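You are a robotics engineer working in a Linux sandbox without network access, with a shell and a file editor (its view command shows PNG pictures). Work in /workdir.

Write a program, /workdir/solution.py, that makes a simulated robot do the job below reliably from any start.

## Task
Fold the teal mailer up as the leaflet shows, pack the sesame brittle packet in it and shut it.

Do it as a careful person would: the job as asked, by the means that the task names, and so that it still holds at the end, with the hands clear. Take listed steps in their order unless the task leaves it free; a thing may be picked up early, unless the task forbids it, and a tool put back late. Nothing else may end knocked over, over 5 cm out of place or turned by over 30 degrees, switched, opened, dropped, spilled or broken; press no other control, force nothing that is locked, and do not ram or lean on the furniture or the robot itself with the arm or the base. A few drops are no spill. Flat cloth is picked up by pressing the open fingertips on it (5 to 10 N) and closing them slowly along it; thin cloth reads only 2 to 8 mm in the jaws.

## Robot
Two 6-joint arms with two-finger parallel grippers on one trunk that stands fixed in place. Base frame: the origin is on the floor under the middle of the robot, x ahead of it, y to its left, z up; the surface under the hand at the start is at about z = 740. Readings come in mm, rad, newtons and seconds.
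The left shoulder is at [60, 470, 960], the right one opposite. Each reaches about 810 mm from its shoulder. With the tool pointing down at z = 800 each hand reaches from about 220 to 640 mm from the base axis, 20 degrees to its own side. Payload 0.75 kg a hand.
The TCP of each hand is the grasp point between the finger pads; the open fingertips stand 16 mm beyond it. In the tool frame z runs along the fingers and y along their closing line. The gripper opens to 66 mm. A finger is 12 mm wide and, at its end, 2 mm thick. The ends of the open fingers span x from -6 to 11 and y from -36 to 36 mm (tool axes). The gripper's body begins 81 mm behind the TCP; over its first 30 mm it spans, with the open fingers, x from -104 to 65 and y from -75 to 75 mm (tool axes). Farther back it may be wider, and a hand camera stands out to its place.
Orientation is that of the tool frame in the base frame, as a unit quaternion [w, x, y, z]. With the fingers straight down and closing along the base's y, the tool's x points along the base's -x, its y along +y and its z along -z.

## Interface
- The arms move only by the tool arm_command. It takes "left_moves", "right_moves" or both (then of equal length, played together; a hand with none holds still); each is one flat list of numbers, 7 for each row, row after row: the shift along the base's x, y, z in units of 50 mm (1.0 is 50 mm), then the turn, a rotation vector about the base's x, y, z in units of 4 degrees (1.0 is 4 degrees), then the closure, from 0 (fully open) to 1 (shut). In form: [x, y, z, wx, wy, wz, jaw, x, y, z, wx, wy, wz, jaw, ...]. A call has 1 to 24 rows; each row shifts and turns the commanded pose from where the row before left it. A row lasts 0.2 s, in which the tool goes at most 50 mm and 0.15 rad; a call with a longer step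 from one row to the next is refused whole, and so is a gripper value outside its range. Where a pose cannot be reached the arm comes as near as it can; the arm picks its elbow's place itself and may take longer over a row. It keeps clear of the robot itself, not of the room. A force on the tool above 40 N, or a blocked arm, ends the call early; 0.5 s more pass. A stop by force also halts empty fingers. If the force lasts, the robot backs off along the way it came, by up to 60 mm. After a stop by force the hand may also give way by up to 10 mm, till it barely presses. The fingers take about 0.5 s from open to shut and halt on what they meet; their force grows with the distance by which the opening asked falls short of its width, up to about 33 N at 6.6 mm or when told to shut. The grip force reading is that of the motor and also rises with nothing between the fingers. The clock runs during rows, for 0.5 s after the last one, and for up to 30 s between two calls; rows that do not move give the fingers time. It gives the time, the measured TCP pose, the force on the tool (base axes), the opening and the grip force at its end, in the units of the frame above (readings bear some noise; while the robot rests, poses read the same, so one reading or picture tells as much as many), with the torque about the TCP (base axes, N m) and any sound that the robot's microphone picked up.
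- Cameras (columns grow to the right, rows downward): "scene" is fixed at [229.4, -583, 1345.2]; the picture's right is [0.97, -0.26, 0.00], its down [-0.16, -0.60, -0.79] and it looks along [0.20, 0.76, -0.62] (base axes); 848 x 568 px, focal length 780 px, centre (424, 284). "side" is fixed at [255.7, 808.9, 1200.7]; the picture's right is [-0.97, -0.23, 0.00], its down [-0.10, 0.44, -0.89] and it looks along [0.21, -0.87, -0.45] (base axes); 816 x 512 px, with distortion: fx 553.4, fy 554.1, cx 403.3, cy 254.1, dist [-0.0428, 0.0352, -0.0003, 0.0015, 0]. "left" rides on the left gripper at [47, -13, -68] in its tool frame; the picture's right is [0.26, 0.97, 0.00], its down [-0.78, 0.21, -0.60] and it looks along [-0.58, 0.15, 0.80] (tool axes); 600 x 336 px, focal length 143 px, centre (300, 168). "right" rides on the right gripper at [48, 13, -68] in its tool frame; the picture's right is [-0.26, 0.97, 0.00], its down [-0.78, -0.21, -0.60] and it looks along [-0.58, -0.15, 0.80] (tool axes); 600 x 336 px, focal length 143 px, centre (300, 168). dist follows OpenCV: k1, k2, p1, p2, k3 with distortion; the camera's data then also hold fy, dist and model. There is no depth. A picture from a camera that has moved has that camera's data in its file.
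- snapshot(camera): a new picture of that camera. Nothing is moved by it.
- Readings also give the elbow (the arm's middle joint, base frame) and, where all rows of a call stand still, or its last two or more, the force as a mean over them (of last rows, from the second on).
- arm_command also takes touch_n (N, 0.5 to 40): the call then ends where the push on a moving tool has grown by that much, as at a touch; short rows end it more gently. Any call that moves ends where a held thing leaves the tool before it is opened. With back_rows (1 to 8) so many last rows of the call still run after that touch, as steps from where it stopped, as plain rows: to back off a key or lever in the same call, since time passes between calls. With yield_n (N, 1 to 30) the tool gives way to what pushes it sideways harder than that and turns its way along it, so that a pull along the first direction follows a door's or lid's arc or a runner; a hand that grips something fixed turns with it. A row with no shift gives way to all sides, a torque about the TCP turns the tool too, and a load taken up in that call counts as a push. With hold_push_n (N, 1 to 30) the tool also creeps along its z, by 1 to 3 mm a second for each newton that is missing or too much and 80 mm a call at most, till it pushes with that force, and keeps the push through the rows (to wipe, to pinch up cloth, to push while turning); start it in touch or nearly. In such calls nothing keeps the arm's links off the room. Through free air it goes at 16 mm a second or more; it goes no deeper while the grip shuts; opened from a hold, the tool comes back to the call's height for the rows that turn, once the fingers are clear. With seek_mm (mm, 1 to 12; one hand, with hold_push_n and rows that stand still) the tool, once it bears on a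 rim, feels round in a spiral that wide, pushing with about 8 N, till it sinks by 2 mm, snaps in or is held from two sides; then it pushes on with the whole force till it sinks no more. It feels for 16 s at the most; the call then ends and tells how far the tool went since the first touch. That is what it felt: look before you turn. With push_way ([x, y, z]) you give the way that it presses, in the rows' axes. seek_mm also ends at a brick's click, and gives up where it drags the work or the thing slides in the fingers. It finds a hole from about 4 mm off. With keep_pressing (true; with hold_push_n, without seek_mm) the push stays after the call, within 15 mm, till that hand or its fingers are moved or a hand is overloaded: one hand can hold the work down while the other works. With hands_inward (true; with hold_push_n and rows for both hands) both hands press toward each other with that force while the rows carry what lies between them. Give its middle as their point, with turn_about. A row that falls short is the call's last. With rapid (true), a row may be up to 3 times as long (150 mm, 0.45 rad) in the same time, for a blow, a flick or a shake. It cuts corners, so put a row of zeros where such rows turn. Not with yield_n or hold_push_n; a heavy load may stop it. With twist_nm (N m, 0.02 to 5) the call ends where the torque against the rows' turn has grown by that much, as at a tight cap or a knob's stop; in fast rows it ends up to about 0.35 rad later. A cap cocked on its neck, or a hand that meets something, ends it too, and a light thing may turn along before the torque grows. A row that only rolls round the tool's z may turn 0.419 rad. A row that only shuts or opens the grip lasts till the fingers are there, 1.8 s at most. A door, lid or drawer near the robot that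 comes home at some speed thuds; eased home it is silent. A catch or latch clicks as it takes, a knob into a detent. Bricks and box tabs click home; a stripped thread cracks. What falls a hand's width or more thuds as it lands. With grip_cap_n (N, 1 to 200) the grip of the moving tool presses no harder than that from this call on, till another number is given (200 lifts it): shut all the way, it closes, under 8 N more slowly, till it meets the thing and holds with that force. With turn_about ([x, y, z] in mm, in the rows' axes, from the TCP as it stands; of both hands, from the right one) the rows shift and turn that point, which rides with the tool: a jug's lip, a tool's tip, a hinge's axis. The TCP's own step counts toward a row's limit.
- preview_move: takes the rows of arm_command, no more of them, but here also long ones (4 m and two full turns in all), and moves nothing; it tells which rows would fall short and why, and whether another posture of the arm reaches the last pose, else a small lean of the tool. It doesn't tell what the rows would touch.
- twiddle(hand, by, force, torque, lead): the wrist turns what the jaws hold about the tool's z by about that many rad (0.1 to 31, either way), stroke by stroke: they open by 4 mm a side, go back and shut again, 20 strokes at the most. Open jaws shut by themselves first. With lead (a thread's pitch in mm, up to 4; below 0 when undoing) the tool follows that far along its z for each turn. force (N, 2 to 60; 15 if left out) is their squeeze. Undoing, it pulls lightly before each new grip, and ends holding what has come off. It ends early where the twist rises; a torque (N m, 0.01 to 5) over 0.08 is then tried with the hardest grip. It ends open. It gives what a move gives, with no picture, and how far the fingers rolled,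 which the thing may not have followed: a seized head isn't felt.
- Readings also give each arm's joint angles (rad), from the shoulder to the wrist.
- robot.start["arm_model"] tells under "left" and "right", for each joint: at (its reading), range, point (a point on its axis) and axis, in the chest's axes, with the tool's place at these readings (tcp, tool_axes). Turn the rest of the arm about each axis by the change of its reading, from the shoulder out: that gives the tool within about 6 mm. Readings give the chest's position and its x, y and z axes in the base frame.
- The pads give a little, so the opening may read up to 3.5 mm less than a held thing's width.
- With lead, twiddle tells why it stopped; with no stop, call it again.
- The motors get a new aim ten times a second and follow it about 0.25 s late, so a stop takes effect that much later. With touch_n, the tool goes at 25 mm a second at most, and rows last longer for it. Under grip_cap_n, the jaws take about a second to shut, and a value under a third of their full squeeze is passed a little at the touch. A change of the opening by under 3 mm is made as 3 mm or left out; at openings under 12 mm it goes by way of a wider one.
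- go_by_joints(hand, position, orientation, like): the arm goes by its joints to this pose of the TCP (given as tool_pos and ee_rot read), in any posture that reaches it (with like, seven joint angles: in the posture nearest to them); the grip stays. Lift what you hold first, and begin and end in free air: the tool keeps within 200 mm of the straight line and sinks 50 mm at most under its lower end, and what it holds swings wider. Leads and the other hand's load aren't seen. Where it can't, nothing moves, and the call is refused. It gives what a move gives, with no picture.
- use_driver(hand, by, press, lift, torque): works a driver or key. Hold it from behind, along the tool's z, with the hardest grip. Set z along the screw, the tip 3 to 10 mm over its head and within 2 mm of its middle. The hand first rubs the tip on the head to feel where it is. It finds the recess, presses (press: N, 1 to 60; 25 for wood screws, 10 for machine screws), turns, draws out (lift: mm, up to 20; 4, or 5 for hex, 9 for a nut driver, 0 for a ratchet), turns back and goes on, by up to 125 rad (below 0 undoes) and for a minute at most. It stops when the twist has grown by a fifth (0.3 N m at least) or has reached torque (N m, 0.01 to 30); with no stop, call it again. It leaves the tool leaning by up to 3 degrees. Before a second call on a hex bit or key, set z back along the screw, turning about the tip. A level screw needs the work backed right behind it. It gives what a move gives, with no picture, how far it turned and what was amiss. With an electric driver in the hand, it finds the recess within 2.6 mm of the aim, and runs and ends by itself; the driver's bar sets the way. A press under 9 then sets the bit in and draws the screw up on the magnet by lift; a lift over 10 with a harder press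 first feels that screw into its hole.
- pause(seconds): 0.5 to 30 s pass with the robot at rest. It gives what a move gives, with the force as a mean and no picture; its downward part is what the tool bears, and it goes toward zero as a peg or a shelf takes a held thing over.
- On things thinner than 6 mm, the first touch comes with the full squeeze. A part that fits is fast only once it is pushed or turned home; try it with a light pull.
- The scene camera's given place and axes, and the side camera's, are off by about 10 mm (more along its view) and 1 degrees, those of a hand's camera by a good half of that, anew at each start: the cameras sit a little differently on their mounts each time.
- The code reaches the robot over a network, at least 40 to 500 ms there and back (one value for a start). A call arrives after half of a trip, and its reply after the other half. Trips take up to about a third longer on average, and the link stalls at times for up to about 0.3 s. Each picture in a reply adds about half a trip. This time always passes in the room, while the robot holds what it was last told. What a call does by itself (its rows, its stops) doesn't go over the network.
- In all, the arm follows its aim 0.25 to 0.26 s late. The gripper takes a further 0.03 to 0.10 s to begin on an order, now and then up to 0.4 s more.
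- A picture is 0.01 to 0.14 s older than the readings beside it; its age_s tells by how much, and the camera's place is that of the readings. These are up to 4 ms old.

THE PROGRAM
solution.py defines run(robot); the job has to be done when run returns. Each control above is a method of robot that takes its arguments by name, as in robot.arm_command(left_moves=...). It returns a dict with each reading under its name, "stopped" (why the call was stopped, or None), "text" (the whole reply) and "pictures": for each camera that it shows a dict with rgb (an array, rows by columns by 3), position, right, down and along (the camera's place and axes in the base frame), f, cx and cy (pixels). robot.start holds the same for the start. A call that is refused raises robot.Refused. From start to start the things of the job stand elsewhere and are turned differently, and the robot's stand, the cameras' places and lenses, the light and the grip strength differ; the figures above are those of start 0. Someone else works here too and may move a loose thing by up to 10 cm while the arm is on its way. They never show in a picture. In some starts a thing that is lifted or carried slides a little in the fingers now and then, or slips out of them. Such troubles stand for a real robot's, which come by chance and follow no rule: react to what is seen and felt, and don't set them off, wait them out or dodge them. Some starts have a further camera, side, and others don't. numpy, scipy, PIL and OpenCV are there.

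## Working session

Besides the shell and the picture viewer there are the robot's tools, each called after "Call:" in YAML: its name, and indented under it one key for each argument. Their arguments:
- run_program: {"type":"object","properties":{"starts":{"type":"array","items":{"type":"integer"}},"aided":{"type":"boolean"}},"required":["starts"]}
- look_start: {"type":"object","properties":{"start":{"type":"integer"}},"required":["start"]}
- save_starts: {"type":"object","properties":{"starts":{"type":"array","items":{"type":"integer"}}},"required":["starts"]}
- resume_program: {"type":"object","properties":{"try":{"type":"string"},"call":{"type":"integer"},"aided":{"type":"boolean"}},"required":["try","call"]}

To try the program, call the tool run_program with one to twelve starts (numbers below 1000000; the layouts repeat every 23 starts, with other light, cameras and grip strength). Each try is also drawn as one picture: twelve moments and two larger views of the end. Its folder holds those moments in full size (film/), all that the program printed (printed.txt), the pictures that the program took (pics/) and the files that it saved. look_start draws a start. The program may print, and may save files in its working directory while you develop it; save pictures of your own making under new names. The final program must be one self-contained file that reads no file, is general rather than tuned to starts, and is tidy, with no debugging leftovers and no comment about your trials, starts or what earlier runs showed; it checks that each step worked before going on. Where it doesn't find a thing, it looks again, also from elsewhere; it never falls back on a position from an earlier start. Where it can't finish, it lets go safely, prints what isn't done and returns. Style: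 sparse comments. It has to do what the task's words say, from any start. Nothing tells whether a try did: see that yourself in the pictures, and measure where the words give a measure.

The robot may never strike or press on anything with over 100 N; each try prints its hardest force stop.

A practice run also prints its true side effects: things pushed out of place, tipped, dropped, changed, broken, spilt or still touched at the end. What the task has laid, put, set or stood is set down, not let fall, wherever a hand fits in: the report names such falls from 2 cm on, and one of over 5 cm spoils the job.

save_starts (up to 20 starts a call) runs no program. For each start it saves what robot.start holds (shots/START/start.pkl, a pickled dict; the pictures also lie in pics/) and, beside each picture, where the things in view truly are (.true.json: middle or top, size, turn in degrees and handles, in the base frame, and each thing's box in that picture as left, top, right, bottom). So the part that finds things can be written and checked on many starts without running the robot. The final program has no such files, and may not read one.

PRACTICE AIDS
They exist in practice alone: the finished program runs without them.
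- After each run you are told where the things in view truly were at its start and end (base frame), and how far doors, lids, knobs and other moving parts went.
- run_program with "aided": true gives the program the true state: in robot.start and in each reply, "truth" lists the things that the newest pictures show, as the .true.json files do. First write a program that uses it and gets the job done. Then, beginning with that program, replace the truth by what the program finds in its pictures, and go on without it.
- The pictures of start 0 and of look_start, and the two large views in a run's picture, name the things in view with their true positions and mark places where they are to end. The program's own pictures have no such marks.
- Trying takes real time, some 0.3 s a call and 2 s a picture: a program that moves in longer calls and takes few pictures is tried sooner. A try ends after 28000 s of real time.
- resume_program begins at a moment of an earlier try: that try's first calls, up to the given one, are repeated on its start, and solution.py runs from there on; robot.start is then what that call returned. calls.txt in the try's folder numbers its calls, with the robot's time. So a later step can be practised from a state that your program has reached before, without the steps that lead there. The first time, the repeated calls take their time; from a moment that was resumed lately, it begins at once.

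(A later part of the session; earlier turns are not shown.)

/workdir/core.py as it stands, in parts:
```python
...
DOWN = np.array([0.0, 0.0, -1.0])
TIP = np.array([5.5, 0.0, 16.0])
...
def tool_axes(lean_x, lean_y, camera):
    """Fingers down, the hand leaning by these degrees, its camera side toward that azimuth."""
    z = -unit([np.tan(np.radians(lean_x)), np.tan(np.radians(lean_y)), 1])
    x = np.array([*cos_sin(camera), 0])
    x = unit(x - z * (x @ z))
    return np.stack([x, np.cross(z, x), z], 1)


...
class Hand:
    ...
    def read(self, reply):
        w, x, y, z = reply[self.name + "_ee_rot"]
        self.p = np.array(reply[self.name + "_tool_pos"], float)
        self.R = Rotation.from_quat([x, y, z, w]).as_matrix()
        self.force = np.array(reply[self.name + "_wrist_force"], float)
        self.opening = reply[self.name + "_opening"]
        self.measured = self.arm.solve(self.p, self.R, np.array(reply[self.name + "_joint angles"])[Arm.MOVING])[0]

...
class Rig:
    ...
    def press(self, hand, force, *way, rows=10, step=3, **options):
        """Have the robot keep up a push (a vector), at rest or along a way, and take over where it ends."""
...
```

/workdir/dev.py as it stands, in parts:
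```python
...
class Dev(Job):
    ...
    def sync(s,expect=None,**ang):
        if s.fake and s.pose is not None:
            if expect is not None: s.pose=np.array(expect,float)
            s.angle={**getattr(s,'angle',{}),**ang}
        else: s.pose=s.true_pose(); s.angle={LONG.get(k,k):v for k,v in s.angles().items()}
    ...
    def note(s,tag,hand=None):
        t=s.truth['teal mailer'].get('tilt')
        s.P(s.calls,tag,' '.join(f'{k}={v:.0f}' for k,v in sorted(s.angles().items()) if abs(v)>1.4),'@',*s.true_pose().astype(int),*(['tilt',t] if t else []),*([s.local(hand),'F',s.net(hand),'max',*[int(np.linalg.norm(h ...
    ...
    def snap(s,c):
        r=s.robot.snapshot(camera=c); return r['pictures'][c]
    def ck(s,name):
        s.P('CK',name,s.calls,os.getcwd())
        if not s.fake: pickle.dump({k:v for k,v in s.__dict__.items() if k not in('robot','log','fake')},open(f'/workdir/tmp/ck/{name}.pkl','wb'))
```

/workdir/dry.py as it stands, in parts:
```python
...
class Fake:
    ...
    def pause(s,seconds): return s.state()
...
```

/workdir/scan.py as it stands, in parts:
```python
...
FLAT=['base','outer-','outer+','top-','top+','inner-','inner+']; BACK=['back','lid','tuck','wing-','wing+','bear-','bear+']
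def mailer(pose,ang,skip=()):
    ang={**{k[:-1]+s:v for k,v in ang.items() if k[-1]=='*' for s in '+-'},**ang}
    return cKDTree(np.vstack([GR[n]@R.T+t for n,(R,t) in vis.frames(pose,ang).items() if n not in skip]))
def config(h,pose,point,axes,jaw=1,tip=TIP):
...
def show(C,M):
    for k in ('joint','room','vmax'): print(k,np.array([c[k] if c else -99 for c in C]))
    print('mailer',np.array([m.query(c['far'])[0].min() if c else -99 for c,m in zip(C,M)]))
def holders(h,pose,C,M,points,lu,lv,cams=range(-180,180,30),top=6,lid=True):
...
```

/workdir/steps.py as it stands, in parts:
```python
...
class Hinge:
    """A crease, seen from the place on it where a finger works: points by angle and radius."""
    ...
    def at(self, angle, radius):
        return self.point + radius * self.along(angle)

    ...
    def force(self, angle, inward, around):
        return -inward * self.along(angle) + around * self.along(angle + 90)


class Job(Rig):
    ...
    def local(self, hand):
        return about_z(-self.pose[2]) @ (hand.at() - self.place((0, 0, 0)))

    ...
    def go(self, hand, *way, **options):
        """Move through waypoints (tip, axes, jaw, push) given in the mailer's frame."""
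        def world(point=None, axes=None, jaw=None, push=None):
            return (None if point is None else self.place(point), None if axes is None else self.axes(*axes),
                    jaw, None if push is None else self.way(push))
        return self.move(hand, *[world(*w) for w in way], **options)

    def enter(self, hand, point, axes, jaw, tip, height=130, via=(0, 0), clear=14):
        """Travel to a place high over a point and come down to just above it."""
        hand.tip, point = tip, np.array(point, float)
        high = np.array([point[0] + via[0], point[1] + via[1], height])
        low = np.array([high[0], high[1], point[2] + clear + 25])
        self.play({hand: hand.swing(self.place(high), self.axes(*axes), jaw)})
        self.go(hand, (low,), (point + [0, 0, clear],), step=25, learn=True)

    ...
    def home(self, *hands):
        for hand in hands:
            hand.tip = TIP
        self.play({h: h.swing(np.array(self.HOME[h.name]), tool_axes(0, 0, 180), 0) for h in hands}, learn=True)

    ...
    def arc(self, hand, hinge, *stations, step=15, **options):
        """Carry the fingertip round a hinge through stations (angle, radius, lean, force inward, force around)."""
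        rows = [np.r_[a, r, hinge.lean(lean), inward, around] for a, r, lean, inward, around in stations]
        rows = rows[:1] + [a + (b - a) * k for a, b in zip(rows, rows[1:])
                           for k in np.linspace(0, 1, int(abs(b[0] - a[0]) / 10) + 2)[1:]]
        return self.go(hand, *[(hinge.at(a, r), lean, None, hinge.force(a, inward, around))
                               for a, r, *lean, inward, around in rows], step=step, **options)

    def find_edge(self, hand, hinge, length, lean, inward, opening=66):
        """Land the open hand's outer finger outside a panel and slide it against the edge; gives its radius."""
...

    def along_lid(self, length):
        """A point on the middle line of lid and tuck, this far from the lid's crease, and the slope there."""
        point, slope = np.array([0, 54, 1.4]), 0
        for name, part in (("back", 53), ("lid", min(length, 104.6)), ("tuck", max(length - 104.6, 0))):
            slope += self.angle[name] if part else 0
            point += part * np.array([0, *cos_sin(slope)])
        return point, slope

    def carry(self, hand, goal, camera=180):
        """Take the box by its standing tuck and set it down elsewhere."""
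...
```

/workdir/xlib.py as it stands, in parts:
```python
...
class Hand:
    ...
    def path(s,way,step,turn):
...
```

```bash
cd /workdir; python3 - <<'E'
s=open('steps.py').read()
s=s.replace('''    def along_lid(self''','''    def wall(self, name, height):
        """Where the front or back wall stands at a height, along the box's width."""
        return (54 + height / np.tan(np.radians(self.angle[name]))) * (1 if name == "back" else -1)

    def side_of(self, hand):
        return 1 if hand is self.right else -1

    def clamp(self, hand, force=10):
        """Pinch the front wall and press the box down by it."""
        s = self.side_of(hand)
        point = np.array([45 * s, self.wall("front", 35), 32])
        self.enter(hand, point, (28 * s, 0, -90 + 90 * s), 0.4, TIP, height=120, clear=30, via=(0, -4))
        self.go(hand, (point,), (None, None, 1), (), (), step=8)
        self.press(hand, DOWN * force, rows=8)
        self.note("clamped", hand)

    def unclamp(self, hand):
        here = self.local(hand)
        self.go(hand, (None, None, None, (0, 0, 0)), (None, None, 0.5), (), (here + [0, 0, 40],),
                (here + [30 * self.side_of(hand), -20, 90],), learn=True)

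    def fold_ear(self, hand, name):
        s, back = self.side_of(hand), name == "back"
        hinge = Hinge((82.4 * s, self.wall(name, 35), 26), (s, 0, 0), (0, -1 if back else 1, 0))
        if back:
            way = [(-25, 45, 45, 0), (45, 42, 45, -5), (80, 45, 40, -11), (90, 45, 30, -18), (100, 45, 20, -21),
                   (120, 40, 15, -26), (150, 38, 12, -30)]
        else:
            way = [(-35, 42, 20, -8), (45, 40, 20, -8), (120, 38, 20, -8), (150, 38, 15, -2)]
        way = [(a, r, (s * u, v, -90 - 90 * s), 0, 2.5 * (a > 0)) for a, r, u, v in way]
        self.enter(hand, hinge.at(*way[0][:2]), way[0][2], 1, TIP, height=110, via=(25 * s, 0))
        self.arc(hand, hinge, *way[:2])
        self.note("ear 45", hand)
        self.arc(hand, hinge, *way[1:], step=12)
        self.note("ear 150", hand)
        self.arc(hand, hinge, (157, *way[-1][1:]))
        self.robot.pause(seconds=5)
        self.note("ear 157", hand)
        lean = way[-2][2]
        self.go(hand, *[(hinge.at(a, r) + [0, 0, z], lean, None, (0, 0, 0))
                        for a, r, z in ((140, 40, 0), (115, 44, 3), (100, 50, 14), (95, 54, 35))], step=12)
        self.go(hand, ((130 * s, -20, 110),))
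        self.note("ear free", hand)

    def along_lid(self''')
open('steps.py','w').write(s)
E
cat > solution.py <<'E'
import sys; sys.path.insert(0,'/workdir')
from dev import *
def run(robot):
    j=Dev(robot,'j'); L,R=j.hands
    for a,b in ((R,L),(L,R)):
        j.clamp(b); j.sync()
        j.fold_ear(a,'back'); j.fold_ear(a,'front')
        j.unclamp(b); j.snap('scene'); j.sync(); j.note('ears')
    j.ck('k')
E
python3 dry.py 19 2>&1 | tail
```

```text
dry ok 155
```

Call:
resume_program:
  try: "runs/033_start19"
  call: 109
  aided: true

```text
start 19: the program ran to its end; ended at 374 s after 46 calls; force stops 0; side effects: none; picture: runs/034_start19/film.png
truly, at the start (base frame, mm): teal mailer middle [420.0, -13.0, 741.0], turned 4.0 degrees; sesame brittle packet middle [466.0, -183.0, 753.0], turned -156.0 degrees; teal mailer inside top [420.0, -9.0, 743.0], turned 4.0 degrees; pleated sleeve middle [505.0, -400.0, 782.0], turned 90.0 degrees; carbon cartridge middle [395.0, -365.0, 776.0], turned 90.0 degrees; teal mailer left lid wing middle [315.0, 141.0, 741.0], turned to 0.0 degrees (shut 90.0, open 0.0); teal mailer left back ear middle [309.0, 59.0, 741.0], turned to 0.0 degrees (shut 90.0, open 0.0); teal mailer lid middle [409.0, 146.0, 741.0], turned to -0.0 degrees (shut 90.0, open 0.0); teal mailer back wall middle [414.0, 67.0, 741.0], turned to -0.0 degrees (shut 90.0, open 0.0); teal mailer tuck flap middle [404.0, 221.0, 741.0], turned to -0.0 degrees (shut 90.0, open 0.0); teal mailer left outer wall middle [308.0, -21.0, 741.0], turned to -0.0 degrees (shut 90.0, open 0.0); teal mailer left wall top middle [278.0, -23.0, 741.0], turned to 0.0 degrees (shut 90.0, open 0.0); teal mailer left inner wall middle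 [249.0, -25.0, 741.0], turned to 0.0 degrees (shut 90.0, open 0.0); teal mailer right lid wing middle [502.0, 154.0, 741.0], turned to 0.0 degrees (shut 90.0, open 0.0); teal mailer right back ear middle [520.0, 73.0, 741.0], turned to 0.0 degrees (shut 90.0, open 0.0); filter lever middle [286.0, -360.0, 749.0], turned -120.0 degrees
truly, at the end (base frame, mm): teal mailer middle [427.0, 46.0, 741.0], turned -91.0 degrees; sesame brittle packet middle [466.0, -187.0, 753.0], turned -154.0 degrees; teal mailer inside top [431.0, 46.0, 743.0], turned -91.0 degrees; teal mailer left lid wing middle [495.0, 139.0, 846.0], turned to 5.9 degrees (shut 90.0, open 0.0); teal mailer left front ear middle [396.0, 125.0, 768.0], turned to 100.3 degrees (shut 90.0, open 0.0); teal mailer right front ear middle [393.0, -31.0, 768.0], turned to 101.7 degrees (shut 90.0, open 0.0); teal mailer left back ear middle [474.0, 145.0, 770.0], turned to 42.3 degrees (shut 90.0, open 0.0); teal mailer left wall top middle [430.0, 189.0, 742.0], turned to 0.1 degrees (shut 90.0, open 0.0); teal mailer left inner wall middle [431.0, 218.0, 742.0], turned to 0.0 degrees (shut 90.0, open 0.0); teal mailer left outer wall middle [429.0, 159.0, 742.0], turned to 0.3 degrees (shut 90.0, open 0.0); teal mailer front wall middle [371.0, 47.0, 768.0], turned to 86.0 degrees (shut 90.0, open 0.0); teal mailer right lid wing middle [494.0, -49.0, 846.0], turned to 0.1 degrees (shut 90.0, open 0.0); teal mailer right back ear middle [463.0, -35.0, 772.0], turned to 94.1 degrees (shut 90.0, open 0.0); teal mailer tuck flap middle [497.0, 45.0, 920.0], turned to 0.7 degrees (shut 90.0, open 0.0); teal mailer lid middle [495.0, 45.0, 845.0], turned to 13.1 degrees (shut 90.0, open 0.0); teal mailer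 right outer wall middle [425.0, -66.0, 742.0], turned to 0.8 degrees (shut 90.0, open 0.0)
truly, parts that move: teal mailer left lid wing turns from 90 (shut) to 0 (open) degrees: 0 at the start, 0 to 15.7 on the way, 5.9 at the end; teal mailer left back ear turns from 90 (shut) to 0 (open) degrees: 0 at the start, -1.3 to 75 on the way, 42.3 at the end; teal mailer lid turns from 90 (shut) to 0 (open) degrees: -0 at the start, -0 to 33 on the way, 13.1 at the end; teal mailer back wall turns from 90 (shut) to 0 (open) degrees: -0 at the start, -0 to 136.2 on the way, 75.7 at the end; teal mailer tuck flap turns from 90 (shut) to 0 (open) degrees: -0 at the start, -0 to 3.4 on the way, 0.7 at the end; teal mailer left outer wall turns from 90 (shut) to 0 (open) degrees: -0 at the start, -0 to 1.6 on the way, 0.3 at the end; teal mailer left wall top turns from 90 (shut) to 0 (open) degrees: 0 at the start, 0 to 0.1 on the way, 0.1 at the end; teal mailer left inner wall turns from 90 (shut) to 0 (open) degrees: 0 at the start, 0 to 0 on the way, 0 at the end
```

```bash
cd /workdir; ./lg
```

```text
113 clamped B=74 F=90 fe+=-9 fe-=-9 lid=14 @ 426 48 -91 [-46.3 -55.   30.5] F [ 2  3 12] max 12 3
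116 ear 45 B=87 F=89 be+=44 fe+=-9 fe-=-8 lid=14 @ 426 48 -91 [114.6  32.3  24.8] F [-5 10 -7] max 11 13
117 ear 150 B=68 F=89 be+=154 fe+=-8 fe-=-8 lid=14 @ 426 48 -91 [50.4 41.8 23.9] F [14 -8  3] max 11 16
119 ear 157 B=67 F=89 be+=160 fe+=-8 fe-=-8 lid=14 @ 426 48 -91 [49.2 46.1 23.6] F [12 -9  3] max 11 15
121 ear free B=67 F=89 be+=94 fe+=-8 fe-=-8 lid=14 @ 426 48 -91 [132.7 -24.3 106. ] F [-10   6  -4] max 11 12
124 ear 45 B=67 F=89 be+=94 fe+=54 fe-=-8 lid=14 @ 426 48 -90 [108.8 -25.4  26.8] F [ 9 -9  2] max 9 13
125 ear 150 B=67 F=89 be+=94 fe+=171 fe-=-8 lid=14 @ 426 48 -90 [ 47.3 -35.2  24.8] F [13 -6  2] max 10 14
127 ear 157 B=67 F=88 be+=94 fe+=172 fe-=-8 lid=14 @ 426 48 -91 [ 47.2 -35.6  24.7] F [-7 10 -3] max 11 12
129 ear free B=67 F=89 be+=94 fe+=102 fe-=-8 lid=14 @ 426 48 -91 [126.2 -18.8 107.7] F [-9  8 -4] max 10 12
131 ears B=67 F=86 be+=94 fe+=102 fe-=-8 lid=14 @ 426 48 -91
136 clamped B=67 F=90 be+=94 fe+=102 fe-=-8 lid=14 @ 427 49 -90 [ 44.  -51.8  32.6] F [-5  6 13] max 5 15
140 ear 45 B=87 F=89 be+=94 be-=32 fe+=102 fe-=-8 lid=14 @ 427 49 -90 [-112.7   38.3   27.1] F [ 1 10 -6] max 11 11
141 ear 150 B=86 F=92 be+=94 be-=74 fe+=102 fe-=-8 lid=15 o+=3 w-=15 @ 446 28 -106 tilt 3 [-68.1  59.5  22.4] F [-15  -5   4] max 16 15
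143 ear 157 B=86 F=93 be+=94 be-=75 fe+=102 fe-=-8 lid=15 o+=3 w-=16 @ 448 25 -108 tilt 3 [-64.5  62.5  21.9] F [-16  -8   4] max 18 15
145 ear free B=76 F=88 be+=94 be-=42 fe+=102 fe-=-8 lid=13 w-=6 @ 429 44 -93 [-131.9  -20.7  107.7] F [ 6  6 -4] max 9 11
148 ear 45 B=76 F=89 be+=94 be-=42 fe+=102 fe-=43 lid=13 w-=6 @ 429 44 -93 [-110.8  -22.9   27.2] F [-5 -7  4] max 9 11
149 ear 150 B=76 F=89 be+=94 be-=42 fe+=102 fe-=168 lid=13 w-=6 @ 429 44 -93 [-48.9 -33.   25.6] F [-8 -4  2] max 9 11
151 ear 157 B=76 F=89 be+=94 be-=42 fe+=102 fe-=170 lid=13 w-=6 @ 427 46 -91 [-48.1 -36.   26.3] F [ 6 12 -3] max 13 13
153 ear free B=76 F=89 be+=94 be-=42 fe+=102 fe-=100 lid=13 w-=6 @ 427 46 -91 [-126.2  -20.6  109.9] F [ 6  8 -3] max 10 10
155 ears B=76 F=86 be+=94 be-=42 fe+=102 fe-=100 lid=13 w-=6 @ 427 46 -91
CK k 155 /workdir/runs/034_start19
```

```bash
cd /workdir; cat > tmp/s.py <<'E'
import sys; sys.path.insert(0,'/workdir')
from scan import *
ang={'back':78,'lid':14,'front':88,'fear*':95,'bear*':92}
for s,hand,other,pose in ((1,'right','left',(425,90,-90)),(-1,'left','right',(425,90,-90))):
    k='+' if s>0 else '-'; v=-15
    side=np.sign(tool_axes(0,0,90)[0,1])*s
    st=[((208,v,2),20,33,1),((185,v,20),28,33,1),((136,v,87),28,33,1),((80,v,98),20,33,1),((42,v,57),10,33,1),((46,v,34),10,33,1),((115,v,78),10,50,-1),((60,v,90),5,50,-1),((42,v,57),0,48,-1),((54,v,28),0,34,-1),((76,v,14),0,10,-1)]
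    C=[config(hand,pose,np.array(p)*[s,1,1],(s*l,-10,90),1-o/66,TIP+f*side*JAW*o/66) for p,l,o,f in st]
    M=[mailer(pose,ang,skip=FLAT) for _ in st]
    show(C,M); print('q5',np.degrees([c['q'][4] if c else 0 for c in C]))
    M=[mailer(pose,{**ang,**({'outer+':90,'top+':90,'inner+':90} if s<0 else {})},skip=['base','front'])]
    holders(other,pose,C,M,[(-s*45,-56,32),(-s*35,-56,32)],[-s*a for a in (35,28,20)],(0,),(0,180),top=3)
E
python3 tmp/s.py
```

```text
joint [12.  3. 14. 24. 28. 28. 24. 27. 28. 28. 28.]
room [ 61.  67. 109. 117. 100.  94. 105. 113. 101.  94.  86.]
vmax [-99. -99.  -9.  32.  31.  31.  -9.  31.  31.  31.  31.]
mailer [74. 70. 55. 29. 27. 12. 39. 30. 13.  9.  2.]
q5 [23. 22. 32. 48. 67. 63. 48. 65. 74. 69. 65.]
((-45, -56, 32), (-35, 0, 0), array([31., 44.,  3., 46.,  7.]))
((-35, -56, 32), (-35, 0, 0), array([31., 44.,  4., 46., -0.]))
((-45, -56, 32), (-28, 0, 0), array([30., 61.,  3., 46., -2.]))
joint [ 9. 15.  0. 11. 21. 21. 13. 20. 24. 24. 24.]
room [ 61.  67. 109. 117. 100.  94. 105. 113. 101.  94.  86.]
vmax [-99. -99.  -9.  32.  31.  31.  -9.  31.  31.  31.  31.]
mailer [74. 70. 55. 29. 27. 12. 39. 30. 13.  9.  2.]
q5 [20. 26. 30. 34. 39. 35. 33. 43. 46. 41. 39.]
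((45, -56, 32), (35, 0, 180), array([29., 44.,  1., 46.,  7.]))
((35, -56, 32), (35, 0, 180), array([28., 44.,  4., 46., -0.]))
((45, -56, 32), (28, 0, 180), array([23., 61.,  2., 46., -2.]))
```

```bash
cd /workdir; cat > tmp/s.py <<'E'
import sys; sys.path.insert(0,'/workdir')
from scan import *
ang={'back':78,'lid':14,'front':88,'fear*':95,'bear*':92}
for s,hand,other,pose in ((1,'right','left',(425,90,-90)),(-1,'left','right',(425,90,-90))):
    k='+' if s>0 else '-'; v=-8
    side=np.sign(tool_axes(0,0,-90)[0,1])*s
    st=[((208,v,2),20,0,33,1),((185,v,20),28,0,33,1),((136,v,87),24,-8,33,1),((80,v,98),12,-20,33,1),((42,v,57),8,-22,33,1),((46,v,34),8,-22,33,1),((115,v,78),5,-20,50,-1),((60,v,90),3,-20,50,-1),((42,v,57),0,-22,48,-1),((54,v,28),0,-22,34,-1),((76,v,14),0,-22,10,-1)]
    C=[config(hand,pose,np.array(p)*[s,1,1],(s*l,a,-90),1-o/66,TIP+f*side*JAW*o/66) for p,l,a,o,f in st]
    M=[mailer(pose,ang,skip=FLAT) for _ in st]
    show(C,M); print('q5',np.degrees([c['q'][4] if c else 0 for c in C]))
    M=[mailer(pose,{**ang,**({'outer+':90,'top+':90,'inner+':90} if s<0 else {})},skip=['base','front'])]
    holders(other,pose,C,M,[(-s*45,-56,32),(-s*40,-56,36),(-s*50,-56,36)],[-s*a for a in (35,28,20)],(0,),(0,180),top=4)
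E
python3 tmp/s.py
```

```text
joint [39. 37. 40. 53. 53. 53. 48. 55. 54. 53. 52.]
room [ 62.  73. 137. 139.  96.  73. 117. 131.  98.  69.  55.]
vmax [-99. -99.  10.   7.  58.  58.   6.  19.  57.  57.  57.]
mailer [47. 45. 47. 26.  3.  4. 54. 15.  4.  4.  5.]
q5 [39. 37. 40. 53. 61. 57. 48. 61. 64. 60. 56.]
((-50, -56, 36), (-35, 0, 0), array([31., 48.,  5., 46.,  4.]))
((-45, -56, 32), (-35, 0, 0), array([31., 44.,  3., 46., -1.]))
((-50, -56, 36), (-28, 0, 0), array([31., 65.,  2., 46., -3.]))
((-40, -56, 36), (-35, 0, 180), array([31., 57., 18., 46., -5.]))
joint [32. 32. 33. 31. 32. 28. 28. 36. 37. 33. 30.]
room [ 62.  73. 137. 139.  96.  73. 117. 131.  98.  69.  55.]
vmax [-99. -99.  10.   7.  58.  58.   6.  19.  57.  57.  57.]
mailer [47. 45. 47. 26.  3.  3. 54. 15.  4.  4.  5.]
q5 [35. 39. 35. 31. 32. 28. 28. 38. 37. 33. 30.]
((50, -56, 36), (35, 0, 180), array([29., 48.,  3., 46.,  4.]))
((45, -56, 32), (35, 0, 180), array([29., 44.,  1., 46., -1.]))
((50, -56, 36), (28, 0, 180), array([23., 65.,  2., 46., -3.]))
((40, -56, 36), (35, 0, 180), array([28., 48.,  2., 46., -4.]))
```

```bash
cd /workdir; python3 - <<'E'
s=open('steps.py').read()
s=s.replace('''    def along_lid(self''','''    def raise_side(self, hand):
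        s = self.side_of(hand)
        foot = Hinge((85.9 * s, -22, 0), (s, 0, 0), camera=90, aside=(0, -15))
        top = Hinge((82.5 * s, -12, 54), (s, 0, 0), camera=90, aside=(0, -15))
        r = self.find_edge(hand, foot, 116, 17, 11, opening=33)
        self.arc(hand, foot, (4, r, 17, 11, 0.6), (14, r, 17, 11, 2), (30, r, 17, 10, 2), step=12)
        self.note("side 30", hand)
        self.arc(hand, foot, (40, r - 3, 17, 8, 2), (60, r - 14, 17, 2, 2.3))
        self.note("side 60", hand)
        self.arc(hand, foot, (70, r - 18, 15, 0, 2.3), (85, r - 20, 12, 0, 2.3))
        self.note("side 85", hand)
        self.arc(hand, top, (100, 42, 10, 0, 4), (140, 40, 10, 0, 5.5))
        self.note("top 140", hand)
        self.arc(hand, top, (150, 40, 10, 0, 5.5), (195, 40, 5, 0, 5.5))
        self.robot.pause(seconds=5)
        self.note("top 195", hand)
        self.arc(hand, top, (180, 40, 5, 0, 0), (100, 42, 10, 0, 0), (50, 48, 10, 0, 0), (50, 80, 10, 0, 0))
        self.note("side free", hand)

    def lock_side(self, hand):
        s = self.side_of(hand)
        top = Hinge((82.5 * s, -12, 54), (s, 0, 0), camera=90, aside=(0, -15))
        inner = -s * np.sign(tool_axes(0, 0, 90)[0, 1])
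        hand.tip, way = TIP, []
        for angle, around in ((35, 0), (60, 2), (90, 3), (120, 4), (150, 5), (180, 5), (200, 5), (220, 4), (240, 2), (255, 0)):
            tip = top.at(angle, 40 if angle > 50 else 52)
            opening = 48 if angle < 190 else 87.3 - s * tip[0]
            way.append((tip + [s * opening / 2, 0, 0], top.lean(0), 1 - opening / 66, top.force(angle, 0, around)))
        self.go(hand, (way[0][0] + [10 * s, 0, 40], *way[0][1:]), way[0])
        self.go(hand, *way[1:6], step=12)
        self.note("roll 180", hand)
        self.go(hand, *way[6:8], step=5)
        self.note("roll 220", hand)
        self.go(hand, *way[8:], step=4)
        self.note("roll 255", hand)
        self.go(hand, ((81 * s, -12, 16), None, 1), (), (), ())
        self.note(f"pinched {hand.opening}", hand)
        self.go(hand, (None, None, 0.6), (), ((81 * s, -12, 100),))
        self.note("side done", hand)

    def along_lid(self''')
open('steps.py','w').write(s)
E
cat > solution.py <<'E'
import sys; sys.path.insert(0,'/workdir')
from dev import *
def run(robot):
    j=Dev(robot,'k'); L,R=j.hands
    j.home(R); j.go(L,((-150,0,250),)); j.carry(L,np.array([425,100,-90.])); j.go(L,((-150,-50,250),)); j.snap('scene'); j.sync(); j.note('moved')
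    j.clamp(L); j.sync(); j.ck('l')
    j.raise_side(R); j.ck('m'); j.lock_side(R); j.snap('scene'); j.ck('n')
E
python3 dry.py 19 2>&1 | tail
```

```text
call 182 line [7] {'hands': -6.93}
call 183 line [7] {'hands': -6.67}
call 185 line [7] {'hands': -7.33}
call 187 line [7] {'hands': -6.39}
call 188 line [7] {'hands': -6.47}
call 191 line [7] {'hands': 4.15}
dry ok 192
```

```bash
cd /workdir; sed -i 's/(28 \* s, 0, -90 + 90 \* s), 0.4/(35 * s, 0, -90 - 90 * s), 0.4/; s/np.array(\[45 \* s, self.wall("front", 35), 32\])/np.array([44 * s, self.wall("front", 35), 35])/' steps.py; python3 dry.py 19 2>&1 | tail
```

```text
call 184 line [7] {'hands': 5.0}
call 186 line [7] {'hands': 2.58}
dry ok 193
```

Call:
resume_program:
  try: "runs/034_start19"
  call: 155
  aided: true

```text
start 19: the program crashed; ended at 449 s after 31 calls; force stops 0; side effects: gift mailer front is still touched; picture: runs/035_start19/film.png
truly, at the start (base frame, mm): teal mailer middle [420.0, -13.0, 741.0], turned 4.0 degrees; sesame brittle packet middle [466.0, -183.0, 753.0], turned -156.0 degrees; teal mailer inside top [420.0, -9.0, 743.0], turned 4.0 degrees; pleated sleeve middle [505.0, -400.0, 782.0], turned 90.0 degrees; carbon cartridge middle [395.0, -365.0, 776.0], turned 90.0 degrees; teal mailer left lid wing middle [315.0, 141.0, 741.0], turned to 0.0 degrees (shut 90.0, open 0.0); teal mailer left back ear middle [309.0, 59.0, 741.0], turned to 0.0 degrees (shut 90.0, open 0.0); teal mailer lid middle [409.0, 146.0, 741.0], turned to -0.0 degrees (shut 90.0, open 0.0); teal mailer back wall middle [414.0, 67.0, 741.0], turned to -0.0 degrees (shut 90.0, open 0.0); teal mailer tuck flap middle [404.0, 221.0, 741.0], turned to -0.0 degrees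 (shut 90.0, open 0.0); teal mailer left outer wall middle [308.0, -21.0, 741.0], turned to -0.0 degrees (shut 90.0, open 0.0); teal mailer left wall top middle [278.0, -23.0, 741.0], turned to 0.0 degrees (shut 90.0, open 0.0); teal mailer left inner wall middle [249.0, -25.0, 741.0], turned to 0.0 degrees (shut 90.0, open 0.0); teal mailer right lid wing middle [502.0, 154.0, 741.0], turned to 0.0 degrees (shut 90.0, open 0.0); teal mailer right back ear middle [520.0, 73.0, 741.0], turned to 0.0 degrees (shut 90.0, open 0.0); filter lever middle [286.0, -360.0, 749.0], turned -120.0 degrees
truly, at the end (base frame, mm): teal mailer middle [415.0, 99.0, 742.0], turned -90.0 degrees; sesame brittle packet middle [466.0, -187.0, 753.0], turned -154.0 degrees; teal mailer inside top [419.0, 99.0, 743.0], turned -90.0 degrees; teal mailer left front ear middle [383.0, 178.0, 767.0], turned to 100.3 degrees (shut 90.0, open 0.0); teal mailer front wall middle [361.0, 99.0, 768.0], turned to 88.8 degrees (shut 90.0, open 0.0); teal mailer right front ear middle [384.0, 22.0, 767.0], turned to 101.6 degrees (shut 90.0, open 0.0); teal mailer right back ear middle [455.0, 19.0, 773.0], turned to 94.0 degrees (shut 90.0, open 0.0); teal mailer back wall middle [477.0, 100.0, 767.0], turned to 72.0 degrees (shut 90.0, open 0.0); teal mailer left outer wall middle [415.0, 212.0, 742.0], turned to 0.7 degrees (shut 90.0, open 0.0); teal mailer right outer wall middle [416.0, -13.0, 742.0], turned to -0.0 degrees (shut 90.0, open 0.0); teal mailer left wall top middle [415.0, 242.0, 742.0], turned to 0.1 degrees (shut 90.0, open 0.0); teal mailer left back ear middle [461.0, 200.0, 770.0], turned to 42.2 degrees (shut 90.0, open 0.0); teal mailer lid middle [489.0, 100.0, 844.0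], turned to 14.1 degrees (shut 90.0, open 0.0); teal mailer right wall top middle [416.0, -43.0, 742.0], turned to 4.9 degrees (shut 90.0, open 0.0); teal mailer left inner wall middle [414.0, 271.0, 743.0], turned to 0.0 degrees (shut 90.0, open 0.0); teal mailer right lid wing middle [490.0, 6.0, 845.0], turned to 0.1 degrees (shut 90.0, open 0.0)
truly, parts that move: teal mailer left lid wing turns from 90 (shut) to 0 (open) degrees: 0 at the start, 0 to 15.7 on the way, 5.9 at the end; teal mailer left back ear turns from 90 (shut) to 0 (open) degrees: 0 at the start, -1.3 to 75 on the way, 42.2 at the end; teal mailer lid turns from 90 (shut) to 0 (open) degrees: -0 at the start, -0 to 14.8 on the way, 14.1 at the end; teal mailer back wall turns from 90 (shut) to 0 (open) degrees: -0 at the start, -0 to 86.8 on the way, 72 at the end; teal mailer tuck flap turns from 90 (shut) to 0 (open) degrees: -0 at the start, -1.2 to 0.8 on the way, -1 at the end; teal mailer left outer wall turns from 90 (shut) to 0 (open) degrees: -0 at the start, -0 to 0.9 on the way, 0.7 at the end; teal mailer left wall top turns from 90 (shut) to 0 (open) degrees: 0 at the start, 0 to 0.1 on the way, 0.1 at the end; teal mailer left inner wall turns from 90 (shut) to 0 (open) degrees: 0 at the start, 0 to 0 on the way, 0 at the end
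Traceback (most recent call last):
  File "solution.py", line 7, in run
    j.raise_side(R); j.ck('m'); j.lock_side(R); j.snap('scene'); j.ck('n')
    ~~~~~~~~~~~~^^^
  File "/workdir/steps.py", line 174, in raise_side
    self.arc(hand, top, (180, 40, 5, 0, 0), (100, 42, 10, 0, 0), (50, 48, 10, 0, 0), (50, 80, 10, 0, 0))
    ~~~~~~~~^^^^^^^^^^^^^^^^^^^^^^^^^^^^^^^^^^^^^^^^^^^^^^^^^^^^^^^^^^^^^^^^^^^^^^^^^^^^^^^^^^^^^^^^^^^^
  File "/workdir/steps.py", line 81, in arc
    return self.go(hand, *[(hinge.at(a, r), lean, None, hinge.force(a, inward, around))
           ~~~~~~~^^^^^^^^^^^^^^^^^^^^^^^^^^^^^^^^^^^^^^^^^^^^^^^^^^^^^^^^^^^^^^^^^^^^^
  File "/workdir/steps.py", line 50, in go
    return self.move(hand, *[world(*w) for w in way], **options)
           ~~~~~~~~~^^^^^^^^^^^^^^^^^^^^^^^^^^^^^^^^^^^^^^^^^^^^
  File "/workdir/core.py", line 216, in move
    return self.play({hand: hand.line(way, step)}, **options)
           ~~~~~~~~~^^^^^^^^^^^^^^^^^^^^^^^^^^^^^^^^^^^^^^^^^
  File "/workdir/core.py", line 209, in play
    raise Trouble(reply["stopped"] or "an arm fell short")
core.Trouble: an arm fell short
```

```bash
cd /workdir; ./lg
```

```text
161 gripped B=74 F=86 be+=94 be-=42 fe+=102 fe-=100 lid=14 w-=6 @ 420 49 -93 [  3.5  64.2 161.8] F [0 0 0] max 0 6
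163 carried B=67 F=86 be+=94 be-=42 fe+=102 fe-=100 lid=14 w-=6 @ 423 99 -91 tilt 10 [  1.7  63.3 200.1] F [10 15  1] max 17 5
167 moved B=73 F=86 be+=94 be-=42 fe+=102 fe-=100 lid=14 w-=6 @ 421 101 -91
172 clamped B=72 F=86 be+=94 be-=42 fe+=102 fe-=100 lid=14 w-=6 @ 414 99 -92 [-56.3 -65.   45.3] F [-7 -3 17] max 18 2
CK l 172 /workdir/runs/035_start19
177 landed B=72 F=88 be+=94 be-=42 fe+=102 fe-=100 lid=14 w-=6 @ 414 98 -92 [214.2 -22.    2.5] F [ 5 -3  5] max 19 7
179 edge B=72 F=88 be+=94 be-=42 fe+=102 fe-=100 lid=14 w-=6 @ 415 99 -91 [199.4 -23.8   3. ] F [18 -6  3] max 19 19
180 side 30 B=72 F=89 be+=94 be-=42 fe+=102 fe-=100 i+=15 lid=14 o+=11 t+=22 w-=6 @ 416 100 -90 [179.6 -20.6  57.1] F [ 5  0 -6] max 19 7
181 side 60 B=72 F=89 be+=94 be-=42 fe+=102 fe-=100 lid=14 t+=5 w-=6 @ 416 100 -90 [132.1 -21.   84. ] F [10 -6  1] max 17 11
182 side 85 B=72 F=89 be+=94 be-=42 fe+=102 fe-=100 lid=14 t+=5 w-=6 @ 415 100 -90 [ 89.5 -18.9  90.4] F [13 -8  1] max 17 15
183 top 140 B=72 F=89 be+=94 be-=42 fe+=102 fe-=100 lid=14 t+=5 w-=6 @ 415 100 -90 [46.  -9.9 64.9] F [ 19 -10   1] max 18 21
185 top 195 B=72 F=89 be+=94 be-=42 fe+=102 fe-=100 lid=14 t+=5 w-=6 @ 415 100 -90 [44.7 -8.  25.3] F [13 -5  2] max 17 14
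  > 186 ['right hand out of reach, approached as far as the arm can: row 2 (row 2: joint 2 at its end (1 is at the shoulder); short by 24.0 mm and 0.017 rad)']
```

```bash
cd /workdir; cat > tmp/s.py <<'E'
import sys; sys.path.insert(0,'/workdir')
from scan import *
np.set_printoptions(precision=2)
for y in (100,70,40,10):
  for l in ((5,-15),(0,-15),(0,-25)):
    c=config('right',(415,y,-90),(44+16,-10,25),(*l,90)); c2=config('right',(415,y,-90),(44+16,-10,95),(*l,90)); print(y,l,c and c['q'],c2 and c2['q'])
E
python3 tmp/s.py; tail -3 runs/035_start19/calls.txt | cut -c1-700
```

```text
100 (5, -15) [ 1.05  1.    0.9  -0.21  1.04 -1.99] [ 1.05  0.91  0.85 -0.2   1.18 -2.03]
100 (0, -15) [ 1.06  1.09  0.74 -0.25  1.2  -2.  ] [ 1.06  1.    0.66 -0.23  1.35 -2.04]
100 (0, -25) [ 1.12  1.02  0.91 -0.45  1.05 -1.83] [ 1.12  0.92  0.87 -0.42  1.18 -1.9 ]
70 (5, -15) [ 1.02  0.9   1.12 -0.22  0.92 -1.99] [ 1.02  0.79  1.07 -0.2   1.07 -2.03]
70 (0, -15) [ 1.04  0.96  1.   -0.26  1.07 -1.99] [ 1.04  0.86  0.95 -0.24  1.21 -2.03]
70 (0, -25) [ 1.09  0.91  1.13 -0.48  0.94 -1.79] [ 1.09  0.8   1.1  -0.44  1.07 -1.87]
40 (5, -15) [ 0.99  0.81  1.29 -0.23  0.83 -2.  ] [ 0.99  0.7   1.25 -0.21  0.99 -2.05]
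40 (0, -15) [ 1.01  0.86  1.19 -0.27  0.96 -1.99] [ 1.01  0.75  1.15 -0.25  1.11 -2.04]
40 (0, -25) [ 1.07  0.83  1.31 -0.52  0.85 -1.76] [ 1.07  0.71  1.28 -0.46  0.98 -1.85]
10 (5, -15) [ 0.96  0.74  1.44 -0.24  0.76 -2.02] [ 0.96  0.61  1.4  -0.21  0.91 -2.07]
10 (0, -15) [ 0.98  0.78  1.35 -0.28  0.88 -2.  ] [ 0.98  0.66  1.31 -0.25  1.03 -2.05]
10 (0, -25) [ 1.04  0.75  1.46 -0.55  0.77 -1.74] [ 1.04  0.62  1.44 -0.48  0.91 -1.84]
184 441.9 s arm_command
185 447.6 s pause
186 448.6 s arm_command
```

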